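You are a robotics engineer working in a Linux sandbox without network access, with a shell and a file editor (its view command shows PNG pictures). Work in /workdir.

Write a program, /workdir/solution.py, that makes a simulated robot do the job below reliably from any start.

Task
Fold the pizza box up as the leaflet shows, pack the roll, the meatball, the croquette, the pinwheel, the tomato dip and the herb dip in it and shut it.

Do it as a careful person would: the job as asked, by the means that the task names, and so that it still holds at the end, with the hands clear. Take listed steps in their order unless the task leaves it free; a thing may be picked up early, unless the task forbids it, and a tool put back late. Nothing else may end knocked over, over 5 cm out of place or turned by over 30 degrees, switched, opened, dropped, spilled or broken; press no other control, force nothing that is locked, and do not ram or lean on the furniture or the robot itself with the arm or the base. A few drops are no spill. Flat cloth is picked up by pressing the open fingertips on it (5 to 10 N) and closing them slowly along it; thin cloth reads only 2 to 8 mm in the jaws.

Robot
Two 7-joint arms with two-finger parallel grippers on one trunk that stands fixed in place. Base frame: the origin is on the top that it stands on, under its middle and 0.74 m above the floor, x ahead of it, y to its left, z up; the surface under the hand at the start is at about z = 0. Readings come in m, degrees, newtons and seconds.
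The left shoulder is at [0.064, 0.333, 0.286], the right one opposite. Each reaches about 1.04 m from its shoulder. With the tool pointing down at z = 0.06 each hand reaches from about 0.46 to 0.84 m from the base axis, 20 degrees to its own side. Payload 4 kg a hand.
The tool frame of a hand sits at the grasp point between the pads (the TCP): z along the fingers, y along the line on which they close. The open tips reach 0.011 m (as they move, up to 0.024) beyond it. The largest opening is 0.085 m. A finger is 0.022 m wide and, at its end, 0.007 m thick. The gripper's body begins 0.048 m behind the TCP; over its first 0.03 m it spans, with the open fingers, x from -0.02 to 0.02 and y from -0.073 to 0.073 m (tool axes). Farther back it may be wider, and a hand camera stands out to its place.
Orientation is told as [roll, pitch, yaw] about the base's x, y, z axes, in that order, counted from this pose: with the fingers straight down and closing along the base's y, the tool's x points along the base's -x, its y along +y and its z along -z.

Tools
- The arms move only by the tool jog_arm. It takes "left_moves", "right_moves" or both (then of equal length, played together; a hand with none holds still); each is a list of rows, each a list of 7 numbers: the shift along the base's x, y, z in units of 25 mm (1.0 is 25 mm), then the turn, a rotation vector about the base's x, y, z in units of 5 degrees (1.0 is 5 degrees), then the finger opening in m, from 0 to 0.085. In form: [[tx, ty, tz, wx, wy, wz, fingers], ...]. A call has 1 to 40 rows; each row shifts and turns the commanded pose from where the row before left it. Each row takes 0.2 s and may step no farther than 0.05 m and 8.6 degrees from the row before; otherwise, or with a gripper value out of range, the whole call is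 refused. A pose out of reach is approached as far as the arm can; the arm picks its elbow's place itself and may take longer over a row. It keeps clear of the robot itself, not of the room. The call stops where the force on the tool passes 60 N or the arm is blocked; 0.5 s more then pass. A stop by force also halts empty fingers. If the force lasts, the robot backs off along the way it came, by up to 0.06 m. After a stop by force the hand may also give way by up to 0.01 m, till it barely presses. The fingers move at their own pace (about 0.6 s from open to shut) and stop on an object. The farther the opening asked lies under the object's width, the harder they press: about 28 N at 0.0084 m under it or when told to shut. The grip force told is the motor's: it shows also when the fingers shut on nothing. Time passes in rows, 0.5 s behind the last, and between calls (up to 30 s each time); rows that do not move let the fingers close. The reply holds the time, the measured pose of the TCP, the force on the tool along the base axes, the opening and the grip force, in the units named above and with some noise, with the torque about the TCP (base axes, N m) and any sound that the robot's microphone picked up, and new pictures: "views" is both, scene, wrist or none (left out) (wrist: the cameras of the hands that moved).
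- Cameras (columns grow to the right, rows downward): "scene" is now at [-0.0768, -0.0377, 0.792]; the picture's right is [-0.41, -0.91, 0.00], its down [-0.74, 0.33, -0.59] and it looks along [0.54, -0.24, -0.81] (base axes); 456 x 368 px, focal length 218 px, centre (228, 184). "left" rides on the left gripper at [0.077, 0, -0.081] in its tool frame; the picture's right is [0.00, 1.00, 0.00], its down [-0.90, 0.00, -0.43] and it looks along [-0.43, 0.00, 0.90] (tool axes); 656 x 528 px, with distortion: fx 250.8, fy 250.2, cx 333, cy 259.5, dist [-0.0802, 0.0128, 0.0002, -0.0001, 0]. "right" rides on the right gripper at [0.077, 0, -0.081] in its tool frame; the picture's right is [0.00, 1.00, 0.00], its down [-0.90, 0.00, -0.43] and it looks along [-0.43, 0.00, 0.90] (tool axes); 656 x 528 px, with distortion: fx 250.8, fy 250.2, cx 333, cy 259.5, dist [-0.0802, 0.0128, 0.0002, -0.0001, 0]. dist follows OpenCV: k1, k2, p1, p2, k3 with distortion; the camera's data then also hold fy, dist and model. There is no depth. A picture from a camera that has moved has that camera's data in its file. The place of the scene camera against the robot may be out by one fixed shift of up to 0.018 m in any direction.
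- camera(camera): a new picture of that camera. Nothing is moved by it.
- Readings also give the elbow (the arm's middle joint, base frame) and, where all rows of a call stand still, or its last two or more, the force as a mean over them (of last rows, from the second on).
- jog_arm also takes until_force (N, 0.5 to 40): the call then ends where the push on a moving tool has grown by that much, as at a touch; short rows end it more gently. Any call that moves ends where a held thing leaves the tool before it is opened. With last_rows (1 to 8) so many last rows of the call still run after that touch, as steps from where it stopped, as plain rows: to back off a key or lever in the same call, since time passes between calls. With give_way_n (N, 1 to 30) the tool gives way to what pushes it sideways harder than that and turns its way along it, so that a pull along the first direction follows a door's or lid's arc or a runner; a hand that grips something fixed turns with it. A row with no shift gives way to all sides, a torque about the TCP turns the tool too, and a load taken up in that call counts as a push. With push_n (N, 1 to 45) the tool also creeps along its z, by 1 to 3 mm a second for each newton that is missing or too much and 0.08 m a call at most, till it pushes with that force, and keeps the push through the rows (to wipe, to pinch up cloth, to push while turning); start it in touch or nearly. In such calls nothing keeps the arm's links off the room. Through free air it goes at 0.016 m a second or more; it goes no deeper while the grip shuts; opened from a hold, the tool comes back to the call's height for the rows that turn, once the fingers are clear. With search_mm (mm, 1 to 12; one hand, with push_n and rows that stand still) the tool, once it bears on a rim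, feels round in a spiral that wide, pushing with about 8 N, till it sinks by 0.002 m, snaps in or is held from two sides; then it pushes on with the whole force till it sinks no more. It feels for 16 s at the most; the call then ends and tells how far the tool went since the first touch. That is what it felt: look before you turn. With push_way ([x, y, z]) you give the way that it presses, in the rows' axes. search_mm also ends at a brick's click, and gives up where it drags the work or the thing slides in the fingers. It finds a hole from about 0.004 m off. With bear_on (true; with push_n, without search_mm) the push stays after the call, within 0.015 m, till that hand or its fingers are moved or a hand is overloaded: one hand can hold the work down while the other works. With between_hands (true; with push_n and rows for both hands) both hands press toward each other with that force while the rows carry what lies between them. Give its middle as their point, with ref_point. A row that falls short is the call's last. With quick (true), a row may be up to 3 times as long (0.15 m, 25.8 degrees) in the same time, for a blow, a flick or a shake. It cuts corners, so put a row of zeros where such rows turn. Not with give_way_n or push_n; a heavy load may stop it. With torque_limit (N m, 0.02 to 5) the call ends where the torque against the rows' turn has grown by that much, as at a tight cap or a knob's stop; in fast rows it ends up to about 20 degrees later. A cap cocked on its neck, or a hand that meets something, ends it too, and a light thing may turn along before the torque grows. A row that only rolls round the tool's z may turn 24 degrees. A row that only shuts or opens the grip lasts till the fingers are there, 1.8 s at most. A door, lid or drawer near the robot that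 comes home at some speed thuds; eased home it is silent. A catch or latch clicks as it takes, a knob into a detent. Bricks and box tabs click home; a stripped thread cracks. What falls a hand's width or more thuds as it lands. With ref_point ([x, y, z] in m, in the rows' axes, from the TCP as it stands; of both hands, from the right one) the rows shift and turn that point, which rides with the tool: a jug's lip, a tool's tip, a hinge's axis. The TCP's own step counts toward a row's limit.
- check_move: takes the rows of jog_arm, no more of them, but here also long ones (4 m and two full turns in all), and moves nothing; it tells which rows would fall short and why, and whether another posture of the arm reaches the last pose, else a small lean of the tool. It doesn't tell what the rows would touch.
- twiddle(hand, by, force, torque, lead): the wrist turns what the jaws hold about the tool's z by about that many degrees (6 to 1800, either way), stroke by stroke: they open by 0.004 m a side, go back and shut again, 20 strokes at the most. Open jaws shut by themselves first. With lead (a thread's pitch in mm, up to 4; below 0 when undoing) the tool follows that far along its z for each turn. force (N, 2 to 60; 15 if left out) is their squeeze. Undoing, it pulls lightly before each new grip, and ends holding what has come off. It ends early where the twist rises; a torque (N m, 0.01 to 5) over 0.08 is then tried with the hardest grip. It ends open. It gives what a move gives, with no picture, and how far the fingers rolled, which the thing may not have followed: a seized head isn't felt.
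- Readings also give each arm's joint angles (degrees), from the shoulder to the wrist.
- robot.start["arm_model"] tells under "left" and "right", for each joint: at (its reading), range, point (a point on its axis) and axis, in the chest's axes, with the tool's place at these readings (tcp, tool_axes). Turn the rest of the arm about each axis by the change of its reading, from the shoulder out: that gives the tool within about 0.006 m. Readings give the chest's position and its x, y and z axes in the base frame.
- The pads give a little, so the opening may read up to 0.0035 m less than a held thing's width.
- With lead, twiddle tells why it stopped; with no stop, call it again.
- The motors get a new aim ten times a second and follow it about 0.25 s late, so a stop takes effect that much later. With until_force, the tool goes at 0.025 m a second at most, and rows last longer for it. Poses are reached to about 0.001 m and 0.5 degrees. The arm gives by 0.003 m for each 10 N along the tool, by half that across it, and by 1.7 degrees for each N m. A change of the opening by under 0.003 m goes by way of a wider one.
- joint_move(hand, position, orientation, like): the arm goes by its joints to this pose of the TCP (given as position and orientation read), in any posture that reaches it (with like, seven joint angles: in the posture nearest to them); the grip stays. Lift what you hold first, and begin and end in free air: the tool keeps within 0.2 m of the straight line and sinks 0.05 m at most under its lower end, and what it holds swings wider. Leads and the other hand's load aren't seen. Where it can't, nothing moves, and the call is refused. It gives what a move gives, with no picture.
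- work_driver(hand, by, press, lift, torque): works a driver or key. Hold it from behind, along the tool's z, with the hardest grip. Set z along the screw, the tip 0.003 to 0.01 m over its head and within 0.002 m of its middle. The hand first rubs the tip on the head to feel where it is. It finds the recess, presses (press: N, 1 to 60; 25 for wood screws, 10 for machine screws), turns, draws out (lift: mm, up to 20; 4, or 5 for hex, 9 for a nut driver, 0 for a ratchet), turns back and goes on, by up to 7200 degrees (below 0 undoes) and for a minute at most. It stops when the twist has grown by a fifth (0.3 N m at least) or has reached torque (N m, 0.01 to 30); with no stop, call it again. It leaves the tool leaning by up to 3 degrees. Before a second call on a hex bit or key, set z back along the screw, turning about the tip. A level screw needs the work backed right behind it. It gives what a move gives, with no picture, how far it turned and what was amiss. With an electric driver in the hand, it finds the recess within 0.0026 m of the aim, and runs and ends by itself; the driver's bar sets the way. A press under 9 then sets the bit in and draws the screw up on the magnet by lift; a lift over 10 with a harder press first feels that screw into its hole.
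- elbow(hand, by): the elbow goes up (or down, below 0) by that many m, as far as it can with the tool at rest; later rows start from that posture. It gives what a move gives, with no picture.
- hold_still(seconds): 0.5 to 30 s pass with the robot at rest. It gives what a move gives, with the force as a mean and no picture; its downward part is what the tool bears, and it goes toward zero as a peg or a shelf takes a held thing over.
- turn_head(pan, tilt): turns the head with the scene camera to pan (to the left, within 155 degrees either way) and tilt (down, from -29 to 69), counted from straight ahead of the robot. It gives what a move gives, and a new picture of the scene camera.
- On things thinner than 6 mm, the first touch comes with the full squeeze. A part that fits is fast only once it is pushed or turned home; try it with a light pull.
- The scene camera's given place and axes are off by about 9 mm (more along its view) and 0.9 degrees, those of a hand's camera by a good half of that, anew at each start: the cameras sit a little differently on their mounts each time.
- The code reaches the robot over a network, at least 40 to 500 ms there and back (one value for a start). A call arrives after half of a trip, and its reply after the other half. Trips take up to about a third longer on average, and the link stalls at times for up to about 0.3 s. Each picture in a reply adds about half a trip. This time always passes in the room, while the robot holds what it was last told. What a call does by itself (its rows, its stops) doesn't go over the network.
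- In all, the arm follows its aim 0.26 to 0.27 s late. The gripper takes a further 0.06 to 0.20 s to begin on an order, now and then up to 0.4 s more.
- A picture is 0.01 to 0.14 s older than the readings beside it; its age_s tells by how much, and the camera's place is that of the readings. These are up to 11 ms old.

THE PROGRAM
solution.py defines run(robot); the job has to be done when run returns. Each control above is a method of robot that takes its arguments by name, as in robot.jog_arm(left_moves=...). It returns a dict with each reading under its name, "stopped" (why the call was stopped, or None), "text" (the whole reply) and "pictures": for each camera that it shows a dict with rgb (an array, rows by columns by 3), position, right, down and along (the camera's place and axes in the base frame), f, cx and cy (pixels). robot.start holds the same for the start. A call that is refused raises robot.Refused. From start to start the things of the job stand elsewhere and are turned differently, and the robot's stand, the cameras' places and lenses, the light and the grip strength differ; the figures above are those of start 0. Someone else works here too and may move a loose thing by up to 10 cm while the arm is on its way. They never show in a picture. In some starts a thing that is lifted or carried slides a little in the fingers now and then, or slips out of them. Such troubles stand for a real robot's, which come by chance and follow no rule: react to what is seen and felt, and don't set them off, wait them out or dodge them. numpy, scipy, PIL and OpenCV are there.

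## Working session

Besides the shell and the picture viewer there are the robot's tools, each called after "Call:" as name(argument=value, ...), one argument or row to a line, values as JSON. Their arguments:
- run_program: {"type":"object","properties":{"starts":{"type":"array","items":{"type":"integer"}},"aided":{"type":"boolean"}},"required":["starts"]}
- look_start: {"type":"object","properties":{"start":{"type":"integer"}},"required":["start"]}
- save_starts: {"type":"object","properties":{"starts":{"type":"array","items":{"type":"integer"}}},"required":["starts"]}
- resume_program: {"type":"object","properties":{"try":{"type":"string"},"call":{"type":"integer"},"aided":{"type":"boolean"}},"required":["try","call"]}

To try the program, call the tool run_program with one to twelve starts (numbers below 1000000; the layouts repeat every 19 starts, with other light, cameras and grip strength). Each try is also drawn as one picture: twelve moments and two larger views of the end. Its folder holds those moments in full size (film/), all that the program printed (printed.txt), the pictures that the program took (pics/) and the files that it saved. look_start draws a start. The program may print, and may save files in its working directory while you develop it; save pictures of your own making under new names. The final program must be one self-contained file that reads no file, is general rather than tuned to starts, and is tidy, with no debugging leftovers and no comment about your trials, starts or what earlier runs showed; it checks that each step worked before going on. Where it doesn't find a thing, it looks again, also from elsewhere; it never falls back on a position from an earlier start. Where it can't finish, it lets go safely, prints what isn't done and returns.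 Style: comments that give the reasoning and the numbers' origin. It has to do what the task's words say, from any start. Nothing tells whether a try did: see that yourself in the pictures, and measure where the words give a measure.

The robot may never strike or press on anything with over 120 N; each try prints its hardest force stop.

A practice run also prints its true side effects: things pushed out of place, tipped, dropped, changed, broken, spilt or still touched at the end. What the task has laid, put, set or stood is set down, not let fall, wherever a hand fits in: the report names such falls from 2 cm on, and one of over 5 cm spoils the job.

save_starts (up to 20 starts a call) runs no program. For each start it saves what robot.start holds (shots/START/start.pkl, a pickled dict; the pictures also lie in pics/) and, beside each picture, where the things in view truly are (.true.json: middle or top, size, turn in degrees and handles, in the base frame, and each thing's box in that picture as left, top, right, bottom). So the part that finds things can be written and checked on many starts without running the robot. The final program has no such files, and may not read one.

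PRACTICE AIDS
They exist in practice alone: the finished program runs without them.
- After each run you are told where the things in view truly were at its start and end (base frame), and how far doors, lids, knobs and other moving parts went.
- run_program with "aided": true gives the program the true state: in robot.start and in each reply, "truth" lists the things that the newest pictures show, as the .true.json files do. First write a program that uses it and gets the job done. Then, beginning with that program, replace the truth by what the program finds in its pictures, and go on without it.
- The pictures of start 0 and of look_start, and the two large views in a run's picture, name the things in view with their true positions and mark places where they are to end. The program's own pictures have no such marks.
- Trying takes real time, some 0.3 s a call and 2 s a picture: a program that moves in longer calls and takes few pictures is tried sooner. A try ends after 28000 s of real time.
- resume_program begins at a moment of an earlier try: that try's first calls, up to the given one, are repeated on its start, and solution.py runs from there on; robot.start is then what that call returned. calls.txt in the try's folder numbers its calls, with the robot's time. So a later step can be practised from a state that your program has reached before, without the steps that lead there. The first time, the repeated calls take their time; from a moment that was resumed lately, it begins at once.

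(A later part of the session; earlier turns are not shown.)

```bash
cd /workdir && cat src/e_things.py src/f_room.py src/g_steps.py
```

```text
# ---------------------------------------------------------------- seeing the things to pack

# width: across the grip; length: the other way; foot: height of what it stands on at first;
# level: height over the table at which its colour is sought; colour: hue, vividness and lightness, as measured.
Kind = namedtuple("Kind", "width length foot level paint colour")
KINDS = {
    "tomato dip": Kind(49, 49, 0, 30, "red", (7, 44, 180)),
    "herb dip": Kind(49, 49, 0, 30, "green", (105, 21, 152)),
    "roll": Kind(42, 42, 4, 16, "baked", (40, 43, 153)),
    "meatball": Kind(35, 35, 4, 16, "baked", (25, 53, 71)),
    "croquette": Kind(27, 46, 4, 16, "baked", (36, 74, 144)),
    "pinwheel": Kind(43, 43, 4, 16, "baked", (34, 43, 141)),
}
# The range of hues and the least vividness that count as each paint; card reaches a vividness of about 28.
PAINTS = {"red": (-20, 15, 8), "green": (75, 150, 3), "baked": (14, 55, 30)}


def vividness(rgb):
    return 100 * np.ptp(rgb, axis=-1) / (rgb.max(-1) + rgb.min(-1) + 12)


def blobs(views, grid, paint, level):
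    """Patches of a paint, about as large as a dip, that the views agree on. Gives frames, colours and plainness."""
    low, high, least = PAINTS[paint]
    votes, seen, colour = np.zeros(grid.shape), np.zeros(grid.shape), np.zeros(grid.shape + (3,))
    for view in views:
        rgb, clear = view.colours(view.pixels(grid.points(level)))
        # A view counts by how steeply it looks down.
        weight = clear * (view.place[2] / norm(grid.points() - view.place)) ** 4
        vote = weight * np.clip((vividness(rgb) - least) / 6, 0, 1) * (low < hue(rgb)) * (hue(rgb) < high)
        votes, seen, colour = votes + vote, seen + weight, colour + rgb * vote[..., None]
    share = (votes / (seen + .02)) ** 2
    response = ndimage.gaussian_filter(share, 10 / grid.cell) - ndimage.gaussian_filter(share, 20 / grid.cell)
    found = []
    for cell in zip(*np.nonzero((response > .17) & (response == ndimage.maximum_filter(response, 40 / grid.cell)))):
        offsets = grid.points() - grid.points()[cell]
        weight = share * (norm(offsets) < 30)
        middle = np.average(offsets.reshape(-1, 3), 0, weight.ravel())
        spread = np.cov(offsets.reshape(-1, 3).T, aweights=weight.ravel())
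        rgb = colour[norm(offsets) < 12].sum(0) / votes[norm(offsets) < 12].sum()
        found.append((Frame(grid.points()[cell] + middle, azimuth(np.linalg.eigh(spread)[1][:, -1])),
                      vec(hue(rgb), vividness(rgb), rgb.max()), response[cell]))
    return found


def find_things(views, near, allowed):
    """Where things lie: for each name of `near` that is found, a frame at its foot with x along its length.

    `near` gives a point and how far from it the thing is likely to be; `allowed` tells if it can lie at a point.
    """
    places = {}
    for paint in sorted({KINDS[name].paint for name in near}):
        names = [name for name in near if KINDS[name].paint == paint]
        points, reaches = map(np.array, zip(*(near[name] for name in names)))
        # Someone may have moved a thing by 100.
        grid = Grid(points.min(0) - reaches.max() - 140, points.max(0) + reaches.max() + 140, 1.5 + reaches.max() / 400)
        found = [blob for blob in blobs(views, grid, paint, KINDS[names[0]].level) if allowed(blob[0].origin)]
        costs = np.zeros((len(names), len(found)))
        for (row, name), (column, (frame, colour, plain)) in itertools.product(enumerate(names), enumerate(found)):
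            usual = vec(*KINDS[name].colour)
            unlike = norm(np.r_[(colour - usual)[:2] / (4, 10), np.log(colour[2] / usual[2]) / .4]) * (paint == "baked")
            costs[row, column] = unlike + np.clip((norm((frame.origin - points[row])[:2]) - reaches[row]) / 12, 0, 4) - 12 * plain
        for row, column in zip(*linear_sum_assignment(costs)):
            frame = found[column][0]
            places[names[row]] = Frame((*frame.origin[:2], KINDS[names[row]].foot), frame.yaw)
    return places


# ---------------------------------------------------------------- the room

FINE, COARSE = (Grid((-360, -940), (760, 941), cell) for cell in (4, 10))
TALLEST = 290.0  # The leaflets, the tallest things on the table, stand 265 high.
CALM = .02  # Bare table and soft shadows change their brightness by less than this share from cell to cell.


def steepness(view):
    """How fast a view's brightness changes along x and along y of the table; infinite where it can't see."""
    rgb, clear = view.colours(view.pixels(FINE.points()))
    sharp, soft = (np.array(np.gradient(ndimage.gaussian_filter(np.log(rgb + 15), (blur, blur, 0)), axis=(0, 1)))
                   for blur in (.8, 4))
    # A shadow's soft edge stays as steep when it is blurred.
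    slopes = np.minimum(norm(sharp), 1.3 * norm(sharp - soft)) / 3 ** .5
    return np.where(ndimage.binary_erosion(clear, iterations=3), slopes, np.inf).astype(np.float32)


def wide_parts(mask):
    """The parts of a mask that are over 35 wide and larger than a hand."""
    labels = ndimage.label(ndimage.binary_opening(mask, disc(4)))[0]
    return (labels > 0) & (np.bincount(labels.ravel()) * FINE.cell ** 2 > 20000)[labels]


def look_up(field, index):
    return ndimage.map_coordinates(field, np.moveaxis(index, -1, 0).reshape(field.ndim, -1), order=1,
                                   mode="nearest").reshape(index.shape[:-1])


class Room:
    """Where the table is free and how much room the arms have."""

    def __init__(self):
        self.table = np.array([(0, -510), (300, 510)], float)
        self.free = None
        self.set_heights(np.zeros(COARSE.shape))

    def set_heights(self, heights):
        # A wall may stand at either end of the table. Ahead and behind, the robot was given room to move.
        self.walls = np.array([(-200, min(self.table[0, 1], -510)), np.maximum(self.table[1] + (15, 0), (600, 510))])
        levels = np.arange(0, 900, COARSE.cell, dtype=np.float32)
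        solid = levels < heights[..., None]
        self.field = np.full(solid.shape, 200, np.float32)
        for level, layer in zip(levels, np.moveaxis(solid, -1, 0)):
            if layer.any():
                across = ndimage.distance_transform_edt(~layer, COARSE.cell).astype(np.float32)
                np.minimum(self.field, np.hypot(across[..., None], levels - level), self.field)
        for *middle, radius in BODY.astype(np.float32):
            across = norm(COARSE.points(middle[2]) - np.array(middle))
            np.minimum(self.field, np.hypot(across[..., None], levels - middle[2]) - radius, self.field)

    @staticmethod
    def inside(rectangle, points):
        return np.minimum(points[..., :2] - rectangle[0], rectangle[1] - points[..., :2]).min(-1)

    def clearance(self, points):
        """How far points in the air are from walls, the robot's trunk and all that stands on the table."""
        index = np.concatenate([COARSE.index(points), points[..., 2:] / COARSE.cell], -1)
        return np.minimum(look_up(self.field, index), self.inside(self.walls, points))

    def space(self, points):
        """How far points on the table are from walls and from all that stands there, box and dips apart."""
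        return np.minimum(look_up(self.free, FINE.index(points)), self.inside(self.walls, points))

    def survey(self, views, box, things):
        """Map the table. What lies in its plane shows at the same place in all views, and what stands up doesn't."""
        slopes = np.array([steepness(view) for view in views])
        calm_in = norm(np.moveaxis(slopes, 1, -1)) < 1.5 * CALM
        slopes.sort(0)
        slopes = np.take_along_axis(slopes, np.isfinite(slopes).sum(0)[None] // 2, 0)[0]
        calm = np.hypot(*slopes) < CALM

        def around(points, radius):
            return np.any([norm(FINE.points(point[2]) - point) < radius for point in points], 0)

        # The blank and the dips will be moved, and the robot's feet are known. Edges spread by about 14 in the map.
        known = (ndimage.binary_dilation(FINE.paint(box.outlines()), disc(4)) | around(BODY[BODY[:, 2] == 0, :3], 80)
                 | around([things[name].origin for name in things if not KINDS[name].foot], 50))

        # The table's edges are the nearest straight lines that run right across the map.
        for axis in (0, 1):
            span = (-500, 500) if axis == 0 else self.table[:, 0]
            counted = ~known & (np.abs(FINE.points()[..., 1 - axis] - np.mean(span)) < np.ptp(span) / 2)
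            line = (counted & (slopes[axis] > .6 * CALM) & (slopes[1 - axis] < .5 * slopes[axis])).sum(1 - axis)
            gap = (counted & (slopes[axis] < .6 * CALM)).sum(1 - axis)
            edges = FINE.axes[axis][(line > 3 * gap) & (line * FINE.cell > .45 * np.ptp(span))]
            self.table[:, axis] = (edges[edges < box.origin[axis]].max(initial=FINE.axes[axis][0]),
                                   edges[edges > box.origin[axis]].min(initial=FINE.axes[axis][-1]))
        empty = wide_parts(calm | known | (self.inside(self.table, FINE.points()) < 10))
        self.free = (ndimage.distance_transform_edt(empty) - ndimage.distance_transform_edt(~empty) + 1) * FINE.cell

        # Nothing is taller than the lowest line of sight that passes over it and meets bare table.
        free = look_up(self.free, FINE.index(COARSE.points()))
        taken, levels = free < 3, np.arange(15, TALLEST, 10)
        # A tall thing would be smeared widely over the map, so narrow patches are low.
        heights = taken * np.clip(-8 * ndimage.minimum_filter(free, 11), 15, TALLEST)
        columns = COARSE.points()[taken][:, None] + levels[:, None] * Z
        for view, bare in zip(views, calm_in):
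            bare = wide_parts(bare & empty & (self.inside(self.table, FINE.points()) > 0)).astype(np.float32)
            passes = look_up(bare, FINE.index(view.shadow(columns))) > .9
            heights[taken] = np.minimum(heights[taken], np.where(passes, levels, TALLEST).min(1))
        for name in things:
            if KINDS[name].foot:
                # The tray is 11 high and reaches up to 55 from what lies on it.
                heights[taken & (norm(COARSE.points() - things[name].origin) < 75)] = 15
        self.heights = heights
        self.set_heights(heights)


# ---------------------------------------------------------------- the steps, as poses in the box's own frame
#
# A crease that is folded to some angle and let go rests at about 0.61 of it less 7 degrees. So a panel that is to
# stand upright by itself has to be folded to about 160 degrees.

BLANK = Box()
HOVER = 75.0
SIDES = [name + " side" for name in HANDS]
EARS = ["%s %s ear" % (name, end) for name in HANDS for end in ("front", "back")]
WINGS = [name + " wing" for name in HANDS]
WALLS_UP = dict.fromkeys(SIDES + EARS, 88.0)
FRONT_LOCKED = {"front wall": 89.3, "wall top": 85.0, "inner wall": 94.0}
# Where each thing goes in the box, and the direction across its grip. The inside measures 166 by 116.
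SLOTS = {"tomato dip": ((0, 30), 90), "herb dip": ((0, -26), 90), "roll": ((-55, -28), 0),
         "meatball": ((-55, 32), 0), "croquette": ((55, 32), 0), "pinwheel": ((55, -28), 0)}


def thinned(poses):
    """Enough of the poses to tell the room that they need."""
    kept = []
    for pose in poses[-1:] + poses:
        if all(norm(pose.tip - other.tip) + 4 * norm(turn_between(pose.R, other.R)) > 40 for other in kept):
            kept.append(pose)
    return stack(kept)


class Route:
    """One way for the working hand to do a step: lists of poses, and what they were made from."""

    def __init__(self, *legs, crease=None, camera=None, grip=None):
        self.legs, self.crease, self.camera, self.grip = legs, crease, camera, grip


class Step:
    """A piece of work.

    action: the name of the method of Job that does it. routes: a list of them, or one list for each hand.
    helps: what the other hand may do meanwhile, as a list of choices for the whole route or as one list for each leg;
    a choice is a list of poses. folds: how the card is expected to rest afterwards. hover: a safe height.
    """

    def __init__(self, name, action, routes, helps, folds, hover=HOVER, subject=None):
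        self.name, self.action, self.helps, self.folds = name, action, helps, folds
        self.hover, self.subject = hover, subject
        self.routes = routes if isinstance(routes, dict) else dict.fromkeys(HANDS, routes)
        self.help_poses = [stack([stack(poses + [raised(poses[0], hover)]) for poses in choices]) for choices in helps]
        self.key_poses, self.fitting = {}, {}
        for route in set(sum(self.routes.values(), [])):
            legs = [[raised(leg[0], hover), raised(leg[-1], hover)] + leg for leg in route.legs]
            self.key_poses[route] = [thinned(leg) for leg in (legs if len(helps) > 1 else [sum(legs, [])])]
            # Whether the two hands keep clear of each other doesn't depend on where the box stands.
            self.fitting[route] = [gaps(hand_balls(choices), as_obstacle(hand_balls(keys))).min(-1) > 0
                                   for choices, keys in zip(self.help_poses, self.key_poses[route])]


def pusher(frame, camera, out, z, lean=2.0):
    """Shut fingers whose leading lower edge lies `out` from the crease and `z` over the table."""
    return frame.pose(vec(out, 0, z) + turn(Y, lean) @ X * 11, down(camera, lean))


def hook(frame, camera, out, z, lean, w):
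    """Open fingers across the crease, with the end of the outer pad at `out` and `z`.

    An open finger curls up when its back is loaded, so only its pad may push.
    """
    return frame.pose(vec(out, 0, z) - turn(Y, lean) @ X * w / 2, down(camera, lean), w)


def hold(u, v, z, lean, toward, camera=0, w=0.0):
    """Fingertips that stand on the card with their lower edge."""
    return Pose(vec(u, v, z + 11 * sind(lean)), down(toward + camera, lean, toward), w)


def holds(spots, *states):
    """Ways to hold the card down at these spots that keep clear of its raised panels in all these states."""
    card = np.vstack([BLANK.folded(folds).balls(8) for folds in states])
    poses = [hold(u, v, CARD, *way) for u, v in spots
             for way in itertools.product((12, 25, 36), range(0, 360, 30), (0, 180))]
    return [[pose] for pose, gap in zip(poses, gaps(hand_balls(stack(poses)), card)) if gap > 4]


def prising(name, length, angle, places, beyond=()):
    """Routes that get under a panel's edge and push it up to that angle; `beyond` adds points (out, z)."""
    rising = [((length - 4) * cosd(a) + 1.5 * sind(a), max(2, length * sind(a) - 10.5))
              for a in np.linspace(18, angle, angle // 9)]
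    return [Route([pusher(BLANK.crease(name, along), camera, *point) for point in [(length + 7, 3), *rising, *beyond]],
                  crease=BLANK.crease(name, along), camera=camera) for along in places for camera in (0, 180)]


def side_step(hand):
    name = hand + " side"
    # The ears meet the table as the side comes over, and stay splayed.
    folds = {name: 89, hand + " front ear": -30, hand + " back ear": -30}
    return Step("fold up the " + name, "fold_side", prising(name, 39.5, 90, [0], [(-20, 27), (-27, 20), (-30, 14.5)]),
                [holds([(u * SIDE[hand], 0) for u in (0, 30, 55)], dict.fromkeys(SIDES, 90))], folds, subject=name)


def ear_step(name):
    side, end = -SIDE[name.split()[0]], np.sign(PANELS[name].outward)
    hinge = vec(96.5 * side, PANELS[name].hinge[1], 7)

    def stroke(camera, angles):
        """The fingers touch the ear 33 from its crease; shut, they measure 22 by 23."""
        return [Pose(hinge + 33 * vec(-side * sind(a), end * cosd(a), 0)
                     + (11 * abs(sind(a)) + 11.5 * abs(cosd(a)) + 1.5) * vec(side * cosd(a), end * sind(a), 0),
                     down(camera), 0.0) for a in angles]

    routes = [Route(stroke(camera, np.linspace(-55, 165, 24)), stroke(camera, np.linspace(165, 70, 10)))
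              for camera in range(0, 360, 90)]
    spots = [(-40 * side, 20), (-40 * side, -20), (0, -25 * end)]
    return Step("fold in the " + name, "fold_ear", routes, [holds(spots, WALLS_UP, dict.fromkeys(SIDES, 90))],
                {name: 86, PANELS[name].parent: 82}, subject=name)


def straighten_step(hand):
    name = hand + " side"
    routes = [Route([pusher(BLANK.crease(name, along), camera, out, 22) for out in (24, -2, 15)])
              for along in (-30, 30) for camera in (0, 180)]
    spots = [(40 * SIDE[hand], 20), (40 * SIDE[hand], -20), (0, 25), (0, -25)]
    return Step("straighten the " + name, "straighten", routes, [holds(spots, WALLS_UP)], {name: 89}, subject=name)


def front_steps():
    frame = BLANK.crease("front wall")
    helps = [holds([(0, 10), (0, 35), (-40, 25), (40, 25)], WALLS_UP)]
    # Pushing the inner wall's edge would only curl it. So it is prised up, and a leaning finger reaches under it.
    lift = [(88, 5, 30), (66, 5, 30)] + [(66 * cosd(a) + 1.5 * sind(a), 1.5 + 62 * sind(a), min(30, (90 - a) / 2))
                                         for a in range(10, 91, 10)]
    routes = [Route([pusher(frame, camera, 92, 0), pusher(frame, camera, 60, 30)],
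                    [hook(frame, across, *point, 50) for point in lift], crease=frame.child((42, 0)), camera=camera)
              for camera in (0, 180) for across in (90, 270)]
    raising = Step("raise the front wall", "raise_front", routes, helps,
                   {"front wall": 38, "wall top": 14, "inner wall": 2}, 100)

    # Shut fingers roll the inner wall over the ears. Then the jaws take both walls and squeeze them together,
    # rising as they do so that the tabs clear the floor. A press from above clicks the tabs into their slots.
    roll = [(82, 45), (47, 62), (7, 70), (-19, 70), (-31, 58), (-31, 42), (-29, 33), (-26, 25), (-20, 20), (-28, 40),
            (-23, 66), (-3, 95)]
    pinch = [(50, 90, 30, 70), (50, 25, 30, 70), (25, 27, 30, 70), (2, 35, 30, 70), *[(2, 35, 30, 36)] * 4,
             (2, 32, 15, 33), (2, 27, 5, 30), (2, 20, 0, 24), (2, 9, 0, 24), (2, 11, 0, 17), (1, 14, 0, 10), (-3, 17, 0, 0)]
    routes = [Route([hook(frame, camera, *point, 0, 0) for point in roll],
                    [hook(frame, camera, *point) for point in pinch], crease=frame, camera=camera) for camera in (90, 270)]
    return [[raising], [Step("roll the front wall over and lock it", "lock_front", routes, helps, FRONT_LOCKED, 100)]]


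def loosening_steps():
    """Once the lid is in the air nothing backs its creases, so they are started while it still lies on the table."""
    steps = [Step("start the crease of the " + name, "loosen", prising(name, 32, 66, [-15, 15]),
                  [holds([(u * SIDE[hand], 198) for u in (0, 45)], WALLS_UP)], {name: 25}, subject=name)
             for hand, name in zip(HANDS, WINGS)]
    return steps + [Step("start the crease of the flap", "loosen", prising("flap", 32, 66, [0]),
                         [holds([(0, 150), (0, 180)], WALLS_UP)], {"flap": 31}, subject="flap")]


def on_lid(slope, reach, depth=0.0):
    """The point (v, z) that lies `reach` along the lid and `depth` outside it, when the lid rises at that slope."""
    wall = min(slope - 8, 90)
    return vec(74.7 + 40 * cosd(wall) + reach * cosd(slope) + depth * sind(slope),
               1.5 + 40 * sind(wall) + reach * sind(slope) - depth * cosd(slope))


def lid_steps():
    frame = BLANK.crease("back wall")
    # The holding hand leans out over the front wall, away from where the lid swings.
    helps = [[[hold(u, -27, CARD, *way)] for u in (-35, 0, 35)
              for way in itertools.product((30, 37), (245, 270, 295), (0, 180))]]

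    def grip(camera, slope, pull, bearing, w=0, back=0, out=19):
        """A grip on the flap, whose crease is 183 from the back wall's. The pull keeps the lid's own crease straight."""
        return frame.pose(vec((183 + pull) * cosd(slope) + out * cosd(bearing) + back, 0,
                              1.5 + (183 + pull) * sind(slope) + out * sind(bearing)), down(camera, 90 - bearing), w)

    take = [(0, 0, 55, 36, 8, 45), (0, 0, 55, 36, 6), (0, 0, 55, 36, 0, 20)]
    swing = [(0, 0, 55), (3, 6, 55), (10, 8, 55), (20, 8, 60), (30, 8, 68), (40, 6, 76), (55, 4, 88), (72, 3, 100),
             (90, 3, 114), (75, 2, 120), (60, 2, 126), (45, 2, 130), (32, 2, 132), (45, 2, 115), (47, 2, 100)]
    routes = [Route(*([grip(camera, *point) for point in leg] for leg in (take, swing))) for camera in (90, 270)]
    back_wall = Step("raise the back wall", "raise_back", routes, helps, {"back wall": 39, "lid": 1, "flap": 51})

    def jaw(camera, slope, short, w):
        """The outer pad behind the lid, `short` of its far end."""
        wall = min(slope, 90)
        return hook(frame, camera, 40 * cosd(wall) + (143 - short) * cosd(slope) + 1.5 * sind(slope),
                    1.5 + 40 * sind(wall) + (143 - short) * sind(slope) - 1.5 * cosd(slope), 35, w)

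    # One pad tips the lid forward till the flap lies against the other, and the jaws then fold it flat.
    tip_over = [(30, 6, 85), (45, 8, 85), (60, 12, 85), (75, 20, 85), (92, 30, 85), (105, 38, 85), (120, 45, 85)]
    squeeze = [(120, 63.5, 85), (115, 61, 76), (105, 48.5, 56), (88, 38, 34), (70, 28, 18), (57, 26, 2)]
    routes = [Route([hook(frame, camera, 180, 140, 35, 85), hook(frame, camera, 178, 90, 35, 85)]
                    + [jaw(camera, *point) for point in tip_over], [jaw(camera, *point) for point in squeeze])
              for camera in (90, 270)]
    return [[back_wall], [Step("fold the flap", "fold_flap", routes, helps, {"back wall": 43, "lid": 10, "flap": 96})]]


def on_wing(side, camera, slope, out, reach=100, deep=30):
    """Shut fingers beside the raised lid. They overlap its crease, so they fold the wing no farther than square."""
    v, z = on_lid(slope, reach)
    return pusher(BLANK.child((93.5 * side, v), 90 - 90 * side), camera, out - deep * sind(8), z - deep, 8)


def on_corner(side, camera, slope, reach, out, drop=0):
    """Open fingers, one beside a wing and one behind the lid."""
    v, z = on_lid(slope, reach, 1.5)
    tilt = turn(vec(0, cosd(38), -sind(38)), 11.5 * side)
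    across = tilt @ X * side * OPEN
    return Pose(vec(side * (93.5 + out) - across[0], v, z - drop) + across / 2 + tilt @ Y * 11, tilt @ down(camera), OPEN)


def wings_step():
    squeezes = [[on_wing(side, camera, *point) for point in ((49, 60), (49, 35), (50, 5), (52, -9))]
                for side in (1, -1) for camera in (0, 180)]
    return Step("fold in the wings", "fold_wings", [Route(leg) for leg in squeezes], [squeezes],
                dict.fromkeys(WINGS, 48), 110)


def closing_steps():
    # The wings spring out past the walls, so both hands keep them pressed in while the lid comes down.
    over = [(38, 150, 26, 10), (45, 143, 26, 16), (60, 143, 26, 18), (75, 143, 26, 20), (90, 120, 26), (105, 114, 26),
            (120, 108, 26), (130, 105, 26)]
    slopes = (130, 138, 146, 154, 163)
    routes = [Route([on_corner(side, camera, *point) for point in over],
                    [on_corner(side, camera, slope, 105, out)
                     for slope, out in [(130, 26), (130, 5), *zip(slopes, [-9] * 5), (163, 6)]])
              for side in (1, -1) for camera in (90, 270)]
    front_holds = [[hold(u, -75 + 11 * cosd(lean), 43, lean, 270)] for u in (-30, 30) for lean in (14, 24)]
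    squeezes = [[on_wing(side, camera, slope, out, 105, 24)
                 for slope, out in [(130, 30), (130, 5), *zip(slopes, [-6] * 5), (163, 10)]]
                for side in (1, -1) for camera in (0, 180)]
    tuck = Step("tuck in the wings", "tuck_wings", routes, [front_holds, squeezes],
                {"back wall": 90, "lid": 70, **dict.fromkeys(WINGS, 87)}, 170)
    routes = [Route([pusher(BLANK.child((0, 0), 90), camera, *on_lid(slope, 132, 1.5), 0)
                     for slope in (145, 158, 166, 170, 175, 180, 184)]) for camera in (0, 180)]
    return [tuck, Step("press the lid shut", "shut_lid", routes, [], {"lid": 91}, 140)]


def grips(name):
    """Ways to hold a thing, in a frame at its foot: upright first, and leaning where an arm needs that."""
    kind = KINDS[name]
    # The fingertips stay over the tray's rim.
    return [hold(-6 * sind(lean), 0, 12.5 - kind.foot, lean, 0, camera, kind.width)
            for lean, camera in ((0, 0), (18, 0), (18, 180))]


def packing_step(name, usable):
    """`usable` lists for each hand the grips with which it can pick the thing up."""
    spot, yaw = SLOTS[name]
    routes = {hand: [Route([Frame((*spot, CARD), yaw + half).pose(*grip)], grip=grip) for grip in usable[hand]
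                     for half in (0, 180)] for hand in HANDS}
    return Step("pack the " + name, "pack", routes, [], {}, 90, subject=name)


def folding_steps():
    """In the leaflet's order; within a group the order is free."""
    return [[side_step(hand) for hand in HANDS], [ear_step(name) for name in EARS],
            [straighten_step(hand) for hand in HANDS], *front_steps(), loosening_steps(), *lid_steps(), [wings_step()]]
```

```bash
cd /workdir && cat src/h_plan.py src/i_worker.py
```

```text
# ---------------------------------------------------------------- where to do each step

NEEDED = 10.0  # The margin that a plan leaves, since the box creeps by some mm under each fold.
AMPLE = 25.0
Choice = namedtuple("Choice", "margin hand route helps")


def choices(arms, step, box, avoid):
    """For each hand and route, the margin with which the step can be done, and that of each help."""
    if step.action == "pack":
        avoid = box.balls()
    ranked = [(min(arms.ease(hand, box.pose(*keys), avoid).min() for keys in step.key_poses[route]), hand, route)
              for hand in HANDS for route in step.routes[hand]]
    helpers = {}
    for ease, hand, route in sorted(ranked, key=lambda entry: -entry[0]):
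        helps = []
        for phase, poses in enumerate(step.help_poses if ease > 0 else ()):
            if (hand, phase) not in helpers:
                poses = box.pose(*poses)
                backed = np.where(poses.tip[..., 2] < 15, arms.room.inside(arms.room.table, poses.tip) - 10, np.inf)
                helpers[hand, phase] = (np.minimum(arms.ease(OTHER[hand], poses, avoid), backed).min(-1),
                                        postures(OTHER[hand], poses)[1])
            margins, balls = helpers[hand, phase]
            margins = np.where(step.fitting[route][phase], margins, -99)
            margins[margins > 0] = np.minimum(margins[margins > 0], gaps(
                balls[margins > 0], swept(hand, box.pose(*step.key_poses[route][phase]))).min(-1))
            helps.append(margins)
        yield ease, Choice(min([ease] + [margins.max() for margins in helps]), hand, route, helps)


def best_margin(arms, step, box, avoid):
    best = -99.0
    for ease, choice in choices(arms, step, box, avoid):
        best = max(best, choice.margin)
        if best >= min(ease, AMPLE):
            break
    return best


class Ways:
    """The places to which the box can be slid from where it stands, and the ways there."""

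    def __init__(self, room, box, avoid):
        self.room, self.avoid = room, avoid
        points = box.at((0, 0), 0).points()
        cells = np.round(points / (22, 22, 30))
        self.points = np.vstack([points[np.unique(cells, axis=0, return_index=True)[1]], *box.at((0, 0), 0).outlines()])
        # A flat blank offers no hold to turn it by.
        turns = np.arange(0, 360, 6) if wall_grips(box) else [0]
        start = vec(*box.origin[:2], box.yaw)
        axes = [np.arange(low + (value - low) % 20, high, 20) for value, low, high in
                zip(start, np.minimum(start[:2] - 1, (120, -520)), np.maximum(start[:2] + 1, (540, 520)))]
        self.nodes = np.stack(np.meshgrid(*axes, box.yaw + np.array(turns), indexing="ij"), -1)
        numbers = np.arange(self.nodes.size // 3).reshape(self.nodes.shape[:3])
        self.spaces = np.concatenate([self.space(sheet.reshape(-1, 3)) for sheet in self.nodes])
        self.nodes = self.nodes.reshape(-1, 3)
        first = self.nearest(start)
        costs = np.where(self.spaces < min(self.spaces[first], 4) - 4, np.inf, 1 + np.maximum(20 - self.spaces, 0) ** 2 / 16)
        padded = np.pad(np.pad(numbers, [(1, 1), (1, 1), (0, 0)], "edge"), [(0, 0), (0, 0), (1, 1)], "wrap")
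        links = []
        for shift in list(itertools.product((0, 1, 2), repeat=3))[:13]:
            a, b = numbers.ravel(), padded[tuple(slice(k, k + n) for k, n in zip(shift, numbers.shape))].ravel()
            usable = np.isfinite(costs[a] + costs[b]) & (a != b) & (len(turns) > 1 or shift[2] == 1)
            a, b = a[usable], b[usable]
            links.append((self.apart(self.nodes[a], self.nodes[b]) * (costs[a] + costs[b]) / 2, a, b))
        lengths, a, b = map(np.concatenate, zip(*links))
        self.lengths, self.before = dijkstra(sparse.csr_matrix((lengths, (a, b)), (len(costs),) * 2), False, first, True)

    @staticmethod
    def apart(a, b):
        """Between places (x, y, yaw); a degree moves the card by about 2.5."""
        return np.hypot(norm((a - b)[..., :2]), 2.5 * wrap((a - b)[..., 2]))

    def nearest(self, place):
        return np.argmin(self.apart(self.nodes, place))

    def space(self, places):
        """For each place, how far the card is from all else and from hanging too far over the table's edge."""
        points = self.points @ np.swapaxes(turn(Z, places[:, 2]), 1, 2) + (places * vec(1, 1, 0))[:, None]
        low, high = points[:, self.points[:, 2] < 45], points[:, self.points[:, 2] > 25]
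        spaces = [self.room.space(low), self.room.clearance(high), self.room.inside(self.room.table, low) + 110,
                  self.room.inside(self.room.table, np.stack([places, points.mean(1)], 1)) - 65]
        spaces += [norm((low - ball[:3])[..., :2]) - ball[3] for ball in self.avoid]
        return np.hstack(spaces).min(1)

    def between(self, a, b):
        return np.linspace(a, np.r_[b[:2], a[2] + wrap(b[2] - a[2])], int(self.apart(a, b) / 8) + 2)

    def to(self, goal):
        """Close places along a way to the goal that runs straight wherever there is room."""
        chain = [self.nearest(goal)]
        if np.isinf(self.lengths[chain[0]]):
            raise Failed("no free way for the box")
        while self.before[chain[0]] >= 0:
            chain.insert(0, self.before[chain[0]])
        stops, way, here = np.vstack([self.nodes[chain], goal]), [self.nodes[chain[:1]]], 0
        spaces = np.minimum(self.space(stops), 18)
        while here < len(stops) - 1:
            there = next((k for k in range(len(stops) - 1, here + 1, -1)
                          if self.space(self.between(stops[here], stops[k])).min() > spaces[here:k + 1].min() - 1), here + 1)
            way.append(self.between(stops[here], stops[there])[1:])
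            here = there
        return np.vstack(way)


def wall_grips(box):
    """Ways to take hold of the walls that stand upright, in the box's own frame."""
    walls = [name for name in SIDES if box.folds[name] > 65] + ["front wall"] * int(box.folds["inner wall"] > 80)
    return [BLANK.crease(name, along).pose((-3.4 * (name == "front wall"), 0, 15 + lean / 5), down(camera, lean, toward),
                                           26 + 80 * abs(cosd(box.folds[name])))
            for name in walls for along in (0, -45, 45) for camera in (90, 270)
            for lean, toward in ((0, 0), (20, 90), (20, 270))]


def run_at(arms, groups, box, avoid):
    """The steps that can be done one after the other with the box at this place, and a score for the place."""
    done, least = [], AMPLE
    for group in groups:
        margins = np.array([best_margin(arms, step, box, avoid) for step in group])
        able = margins >= NEEDED
        if group[-1].action == "shut_lid" and not able.all():
            # The box isn't to be moved once it is packed.
            able[:] = False
        done += [step for step, can in zip(group, able) if can]
        least = margins[able].min(initial=least)
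        if not able.all():
            return done, len(done) + .4 * np.clip(1 + (margins[~able] - NEEDED) / 60, 0, 1).mean() + .4 * least / AMPLE
        for step in group:
            box = box.folded(step.folds)
    return done, len(done) + .4 * least / AMPLE


def plan_stations(arms, groups, box, avoid):
    """Places for the box, each with the way there and as long a run of steps as the two arms can do there."""
    stations, random = [], np.random.default_rng(0)
    way, steps = vec(*box.origin[:2], box.yaw)[None], run_at(arms, groups, box, avoid)[0]
    while True:
        stations.append((box, way, steps))
        for step in steps:
            box = box.folded(step.folds)
        groups = [rest for rest in ([step for step in group if step not in steps] for group in groups) if rest]
        if not groups:
            return stations
        ways, tried = Ways(arms.room, box, avoid), {}
        open_places = np.flatnonzero(np.isfinite(ways.lengths) & (ways.spaces > 12))
        # Random places first, then ever closer neighbours of the best.
        for count, parents, spread in ((160, 0, 0), (10, 6, 80), (10, 3, 45), (10, 2, 30), (10, 1, 30)):
            best = sorted(tried, key=lambda node: -tried[node][1])[:parents]
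            for near in [open_places[ways.apart(ways.nodes[open_places], ways.nodes[node]) < spread]
                         for node in best] or [open_places]:
                for node in random.permutation(np.setdiff1d(near, list(tried)))[:count]:
                    steps, score = run_at(arms, groups, box.at(ways.nodes[node, :2], ways.nodes[node, 2]), avoid)
                    tried[node] = steps, score - min(ways.lengths[node], 3000) / 10000
        node = max(tried, key=lambda node: tried[node][1] + 9 * bool(tried[node][0]), default=None)
        if node is None or not tried[node][0]:
            raise Failed("there is no place where the arms can " + groups[0][0].name)
        way, steps = ways.to(ways.nodes[node]), tried[node][0]
        box = box.at(ways.nodes[node, :2], ways.nodes[node, 2])


# ---------------------------------------------------------------- looking, moving about and handling things

HIGH = 350.0
# Places (x, y toward the arm's own side, the camera's side) from which the hands look over the table.
PARKED = (340, 400, -90)
INNER_LOOKOUTS = [PARKED, (450, 250, 10), (380, -60, -90), (250, -20, 180), (450, 60, 60)]
OUTER_LOOKOUTS = [(330, 650, -90), (170, 640, 90)]


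def lookout(hand, x, y, camera):
    return Pose(vec(x, y * SIDE[hand], HIGH), down(camera * SIDE[hand]), 0.0)


class Worker:
    """The robot with what it knows of the table, and the moves that all steps are made of."""

    def __init__(self, robot):
        self.robot, self.room = robot, Room()
        self.arms = Arms(robot, self.room)
        self.mounts, self.things = {}, {}
        self.box = BLANK
        self.hover = HIGH
        self.holder = None
        self.carried = None

    def view(self, camera):
        return View(self.robot.camera(camera=camera)["pictures"][camera], self.mounts[camera],
                    np.vstack([BODY] + [self.arms.balls(hand) for hand in HANDS]))

    def tour(self, hand, places):
        """Views from those of the places that the room allows; the hand ends parked."""
        views = []
        for pose in [lookout(hand, *place) for place in places]:
            if self.arms.ease(hand, [pose])[0] > 0:
                self.approach(hand, pose)
                views.append(self.view(hand))
        self.approach(hand, lookout(hand, *PARKED))
        return views

    def survey(self):
        """Find the blank, correct the cameras by it, find the things and map the table."""
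        arms, raising = self.arms, {}
        for hand in HANDS:
            # Farther than 540 from its shoulder an arm can't get its hand that high.
            outward = (arms.told[hand].tip - SHOULDER[hand]) * vec(1, 1, 0)
            raising[hand] = [shifted(raised(arms.told[hand], HIGH), -unit(outward) * max(0, norm(outward) - 540))._replace(w=0)]
        arms.trace_both(raising, pace=12)
        for _ in range(3):
            self.mounts = {camera: Mount(camera) for camera in HANDS + ("scene",)}
            for hand in HANDS:
                self.tour(hand, [])
            arms.reply = self.robot.turn_head(pan=0, tilt=62)
            tours = [self.tour(hand, INNER_LOOKOUTS) for hand in HANDS] + [[self.view("scene")]]
            views = sum(tours, [])
            for tour in tours[:2]:
                sight_fingertips(tour)
            for view in views:
                view.mask_robot()
            self.box, _, met = fit_box(search_box(BLANK, [tour[0] for tour in tours]), views, 8, RIGID, calibrate=True)
            if met > .8:
                break
        else:
            raise Failed("the flat blank was not found")
        self.room.survey(views, self.box, {})
        for hand in HANDS:
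            if self.box.origin[1] * SIDE[hand] > 0:
                views += self.tour(hand, OUTER_LOOKOUTS)
        self.find(views, dict.fromkeys(KINDS, (self.box.origin, 450)))
        if "croquette" in self.things:
            # Drawings on the leaflet are as brown as most of the food, but none is as orange as the croquette.
            self.find(views, {name: (self.things["croquette"].origin, 115) for name in KINDS if KINDS[name].foot})
        for name in KINDS.keys() - self.things.keys():
            self.seek(name, self.box.origin)
        self.room.survey(views, self.box, self.things)

    def find(self, views, near):
        """Update the places of the things in `near`; returns the names of those that were seen."""
        card = self.box.points()
        found = find_things(views, near, lambda point: norm((card - point)[:, :2]).min() > 15
                            and self.room.inside(self.room.table, point) > 0)
        self.things.update(found)
        return found.keys()

    def last_seen(self, reach=5):
        return {name: (frame.origin, reach) for name, frame in self.things.items()}

    def seek(self, name, point):
        """Look for a thing from all sides."""
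        for hand in HANDS:
            self.tour(hand, [])
        views = sum((self.tour(hand, OUTER_LOOKOUTS + INNER_LOOKOUTS) for hand in HANDS), [self.view("scene")])
        if name not in self.find(views, {**self.last_seen(), name: (point, 300)}):
            raise Failed("the %s was not found" % name)

    def look(self, expected=None, doubt=4.0):
        """Fit the box to new pictures; `expected` has the folds that should have changed. Returns all folds."""
        guess = self.box.folded(expected or {})
        doubts = {name: 15 if name in (expected or {}) else 4 if guess.folds[name] else .05 for name in CREASES}
        views = [self.view(camera) for camera in self.mounts]
        box, _, met = fit_box(guess, views, doubt, doubts)
        if met < .6:
            wider = max((fit_box(start, views, 15, doubts) for start in (guess, search_box(guess, views))), key=lambda fit: fit[2])
            if wider[2] > met + .15:
                box, _, met = wider
        self.box = Box(box.origin, box.yaw, {name: box.folds[name] for name in CREASES if doubts[name] > 1})
        if norm(box.origin - guess.origin) + 2 * abs(wrap(box.yaw - guess.yaw)) > 15 + 3 * doubt:
            raise Failed("the box is not where it was")
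        return self.box.folds

    def placed(self, poses):
        return [self.box.pose(*pose) for pose in poses]

    def thing_balls(self, *but):
        return np.array([(*frame.origin[:2], 8, KINDS[name].length / 2 + 4) for name, frame in self.things.items()
                         if name not in but]).reshape(-1, 4)

    def rise(self, hand):
        pose = self.arms.told[hand]
        heights = [z for z in (self.hover, (self.hover + HOVER) / 2) if self.arms.ease(hand, [raised(pose, z)])[0] > 0]
        if pose.tip[2] < (heights + [HOVER])[0] - 1:
            self.arms.move(hand, raised(pose, (heights + [HOVER])[0]))
        if self.holder == hand:
            self.holder = None

    def make_way(self, hand, needed):
        """Take this hand aside if it is near the balls `needed`."""
        arms = self.arms
        if gaps(arms.balls(hand)[:, :3], needed) > 35:
            return
        self.rise(hand)
        needed = np.vstack([needed, arms.balls(OTHER[hand]), self.box.balls()])
        places = [Frame(SHOULDER[hand][:2], yaw).pose((r, 0, z), down(camera), arms.told[hand].w)
                  for yaw in range(-90, 91, 15) for r in (270, 340, 410, 480) for z in (130, 220, 330)
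                  for camera in (-120, -60, 0, 60, 120)]
        places = [place for place, ease in zip(places, arms.ease(hand, places)) if ease > 15]
        joints, balls, _ = postures(hand, places)
        merit = np.minimum([gaps(some, needed) for some in balls], 70) - np.abs(joints - arms.joints(hand)).max(1) / 10
        arms.travel(hand, places[np.argmax(merit)], HOVER, [self.box.balls()])

    def approach(self, hand, pose):
        """Bring a hand to hover over a pose."""
        arms, goal = self.arms, raised(pose, self.hover)
        self.rise(hand)
        if self.holder != OTHER[hand]:
            self.make_way(OTHER[hand], swept(hand, [pose, goal]))
        if abs(arms.told[hand].w - pose.w) > 1:
            arms.move(hand, arms.told[hand]._replace(w=pose.w), rest=2)
        arms.travel(hand, goal, min(goal.tip[2], arms.told[hand].tip[2]), [self.box.balls()])

    def press(self, hand, pose, force):
        """Press down at the pose with that force; the arm gives by 1 for each 2.5 to 4.5 N."""
        depth = force / 4.5
        for _ in range(4):
            self.arms.trace(hand, [shifted(pose, -depth * Z)], pace=4, rest=3)
            felt = self.arms.force(hand)[2]
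            if felt > .85 * force:
                return
            depth += min((force - felt) / 2.8, 8)
        raise Failed("the hand met nothing to press on")

    def bear_on(self, hand, local, force):
        """Set a hand on the box at a pose in the box's frame, after a last look, and press."""
        self.approach(hand, self.box.pose(*local))
        self.look()
        self.arms.move(hand, shifted(self.box.pose(*local), 4 * Z))
        self.press(hand, self.box.pose(*local), force)
        self.holder = hand

    def follow(self, grips, way):
        """The hand and grip that can follow the box farthest along the way, and how many of its places that is."""
        best = []
        for hand, grip in itertools.product(HANDS, grips):
            poses = stack([Frame(place[:2], place[2]).pose(*grip) for place in way])
            eases = np.minimum.accumulate(np.minimum(*(self.arms.ease(hand, raised(poses, z), self.thing_balls())
                                                       for z in (0, HOVER))))
            count = np.sum(eases > 3)
            merit = min(eases[count - 1], AMPLE) - 100 * (1 + grip.R[2, 2]) - norm(grip.tip - vec(0, 60, 0)) / 30
            best.append((count, merit, hand, grip))
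        count, _, hand, grip = max(best, key=lambda entry: entry[:2])
        if count < 2:
            raise Failed("no hand can move the box")
        return hand, grip, count

    def move_box(self, goal):
        """Slide the box over the table to the place (x, y, yaw)."""
        arms, self.hover = self.arms, HOVER
        for _ in range(10):
            card = self.box.at((0, 0), 0).balls()
            grips = [grip for grip in wall_grips(self.box) if gaps(hand_balls(stack([grip, raised(grip, HOVER)])), card).min() > 5]
            here = vec(*self.box.origin[:2], self.box.yaw)
            goal = goal if grips else np.r_[goal[:2], here[2]]
            if Ways.apart(here, goal) < 7:
                return
            way = Ways(self.room, self.box, self.thing_balls()).to(goal)
            for hand in HANDS:
                self.rise(hand)
            if not grips:
                self.drag(way[:9])
                continue
            hand, grip, count = self.follow(grips, way)
            boxes = [self.box.at(place[:2], place[2]) for place in way[:count]]
            poses = [box.pose(grip.tip, grip.R) for box in boxes]
            self.make_way(OTHER[hand], np.vstack([swept(hand, poses[::-6])] + [box.balls()[::3] for box in boxes[::-6]]))
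            self.approach(hand, self.box.pose(*grip))
            self.look()
            arms.move(hand, self.box.pose(*grip))
            if arms.grip(hand, 0) < 1.5:
                raise Failed("the fingers missed the wall")
            arms.trace(hand, poses[1:], pace=14)
            arms.grip(hand, 26)
            self.box = boxes[-1]
            self.rise(hand)
            self.look(doubt=8)
        raise Failed("the box does not follow")

    def drag(self, way):
        """Drag the flat blank under the fingertips, which slip so that it follows 0.7 of their stroke."""
        stroke = (way[-1] - way[0]) * vec(1, 1, 0) / .7
        grips = [hold(u, v, CARD, lean, toward, camera, 60) for u, v in ((0, 0), (0, 30), (0, -30), (45, 0), (-45, 0))
                 for lean, camera in ((0, 0), (20, 0), (20, 180)) for toward in range(0, 360, 45)]
        hand, grip, count = self.follow(grips, np.linspace(way[0], way[0] + stroke, 9))
        stroke *= (count - 1) / 8
        self.make_way(OTHER[hand], swept(hand, [shifted(self.box.pose(*grip), stroke * t) for t in (0, 1)]))
        self.bear_on(hand, grip, 25)
        self.arms.trace(hand, [shifted(self.arms.told[hand], stroke)], pace=8)
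        self.box = self.box.at(self.box.origin + .7 * stroke, self.box.yaw)
        self.rise(hand)
        self.look(doubt=15)

    def grasp(self, name, hand, grip, place=None):
        """The best pose for that grip on a thing where it lies, or at another place, and its margin."""
        place, kind = place or self.things[name], KINDS[name]
        poses = [with_opening(place.child((0, 0), yaw).pose(*grip), kind.width + 16)
                 for yaw in range(0, 360, 15 if kind.width == kind.length else 180)]
        avoid = np.vstack([self.thing_balls(name), self.box.balls(8)])
        # The map is too coarse for the last 30 down to the tray.
        margins = np.min([self.arms.ease(hand, raised(stack(poses), z), avoid) for z in (45, 90)]
                         + [gaps(hand_balls(stack(poses)), avoid) + 15], 0)
        best = np.argmax(np.minimum(margins, AMPLE) - np.abs(postures(hand, poses)[0][:, 6]) / 100)
        return poses[best], margins[best]

    def usable_grips(self, name, place=None):
        """For each hand the grips with which it can take a thing: the upright one if possible."""
        upright, *leaning = grips(name)
        return {hand: [upright] if self.grasp(name, hand, upright, place)[1] > 5 else
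                [grip for grip in leaning if self.grasp(name, hand, grip, place)[1] > 5] for hand in HANDS}

    def lower(self, hand, pose, force, pace):
        """Go down toward the pose till something is touched; returns whether it was."""
        start = self.arms.told[hand]
        count = min(int(norm(pose.tip - start.tip) / pace) + 1, 40)
        return bool(self.arms.send({hand: [blend(start, pose, (k + 1) / count) for k in range(count)]}, until_force=force))

    def check_held(self, hand, name):
        if not KINDS[name].width - 12 < self.arms.measured(hand).w < KINDS[name].length + 5:
            raise Failed("the %s is not between the fingers" % name)

    def pick_up(self, name, hand, grip):
        for _ in range(4):
            self.approach(hand, self.grasp(name, hand, grip)[0])
            if name not in self.find([self.view(hand)], {other: place for other, place in self.last_seen().items()
                                                         if KINDS[other].paint == KINDS[name].paint}):
                self.seek(name, self.things[name].origin)
            pose, margin = self.grasp(name, hand, grip)
            if margin < 0:
                raise Failed("the %s is out of this hand's reach" % name)
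            here = self.arms.told[hand]
            if norm((pose.tip - here.tip)[:2]) < 10 and norm(turn_between(here.R, pose.R)) < 35:
                break
        else:
            raise Failed("the %s does not stay in one place" % name)
        self.arms.move(hand, raised(pose, 45))
        if self.lower(hand, pose, 5, 4):
            raise Failed("the fingers came down on something")
        self.arms.grip(hand, 0)
        self.check_held(hand, name)
        self.carried = hand, name, self.arms.told[hand]
        self.rise(hand)
        self.check_held(hand, name)

    def set_down(self, pose):
        """Carry the thing in the hand to the pose, lower it until it stands, and let go."""
        hand, name, _ = self.carried
        pose = with_opening(pose, 0)
        self.approach(hand, pose)
        self.arms.move(hand, shifted(pose, 48 * Z))
        self.check_held(hand, name)
        if self.lower(hand, shifted(pose, 12 * Z), 6, 5):
            raise Failed("something is in the way of the " + name)
        self.lower(hand, shifted(pose, -7 * Z), 2.5, 1.2)
        self.check_held(hand, name)
        self.arms.grip(hand, self.arms.measured(hand).w + 11)
        self.carried = None
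        self.rise(hand)
```

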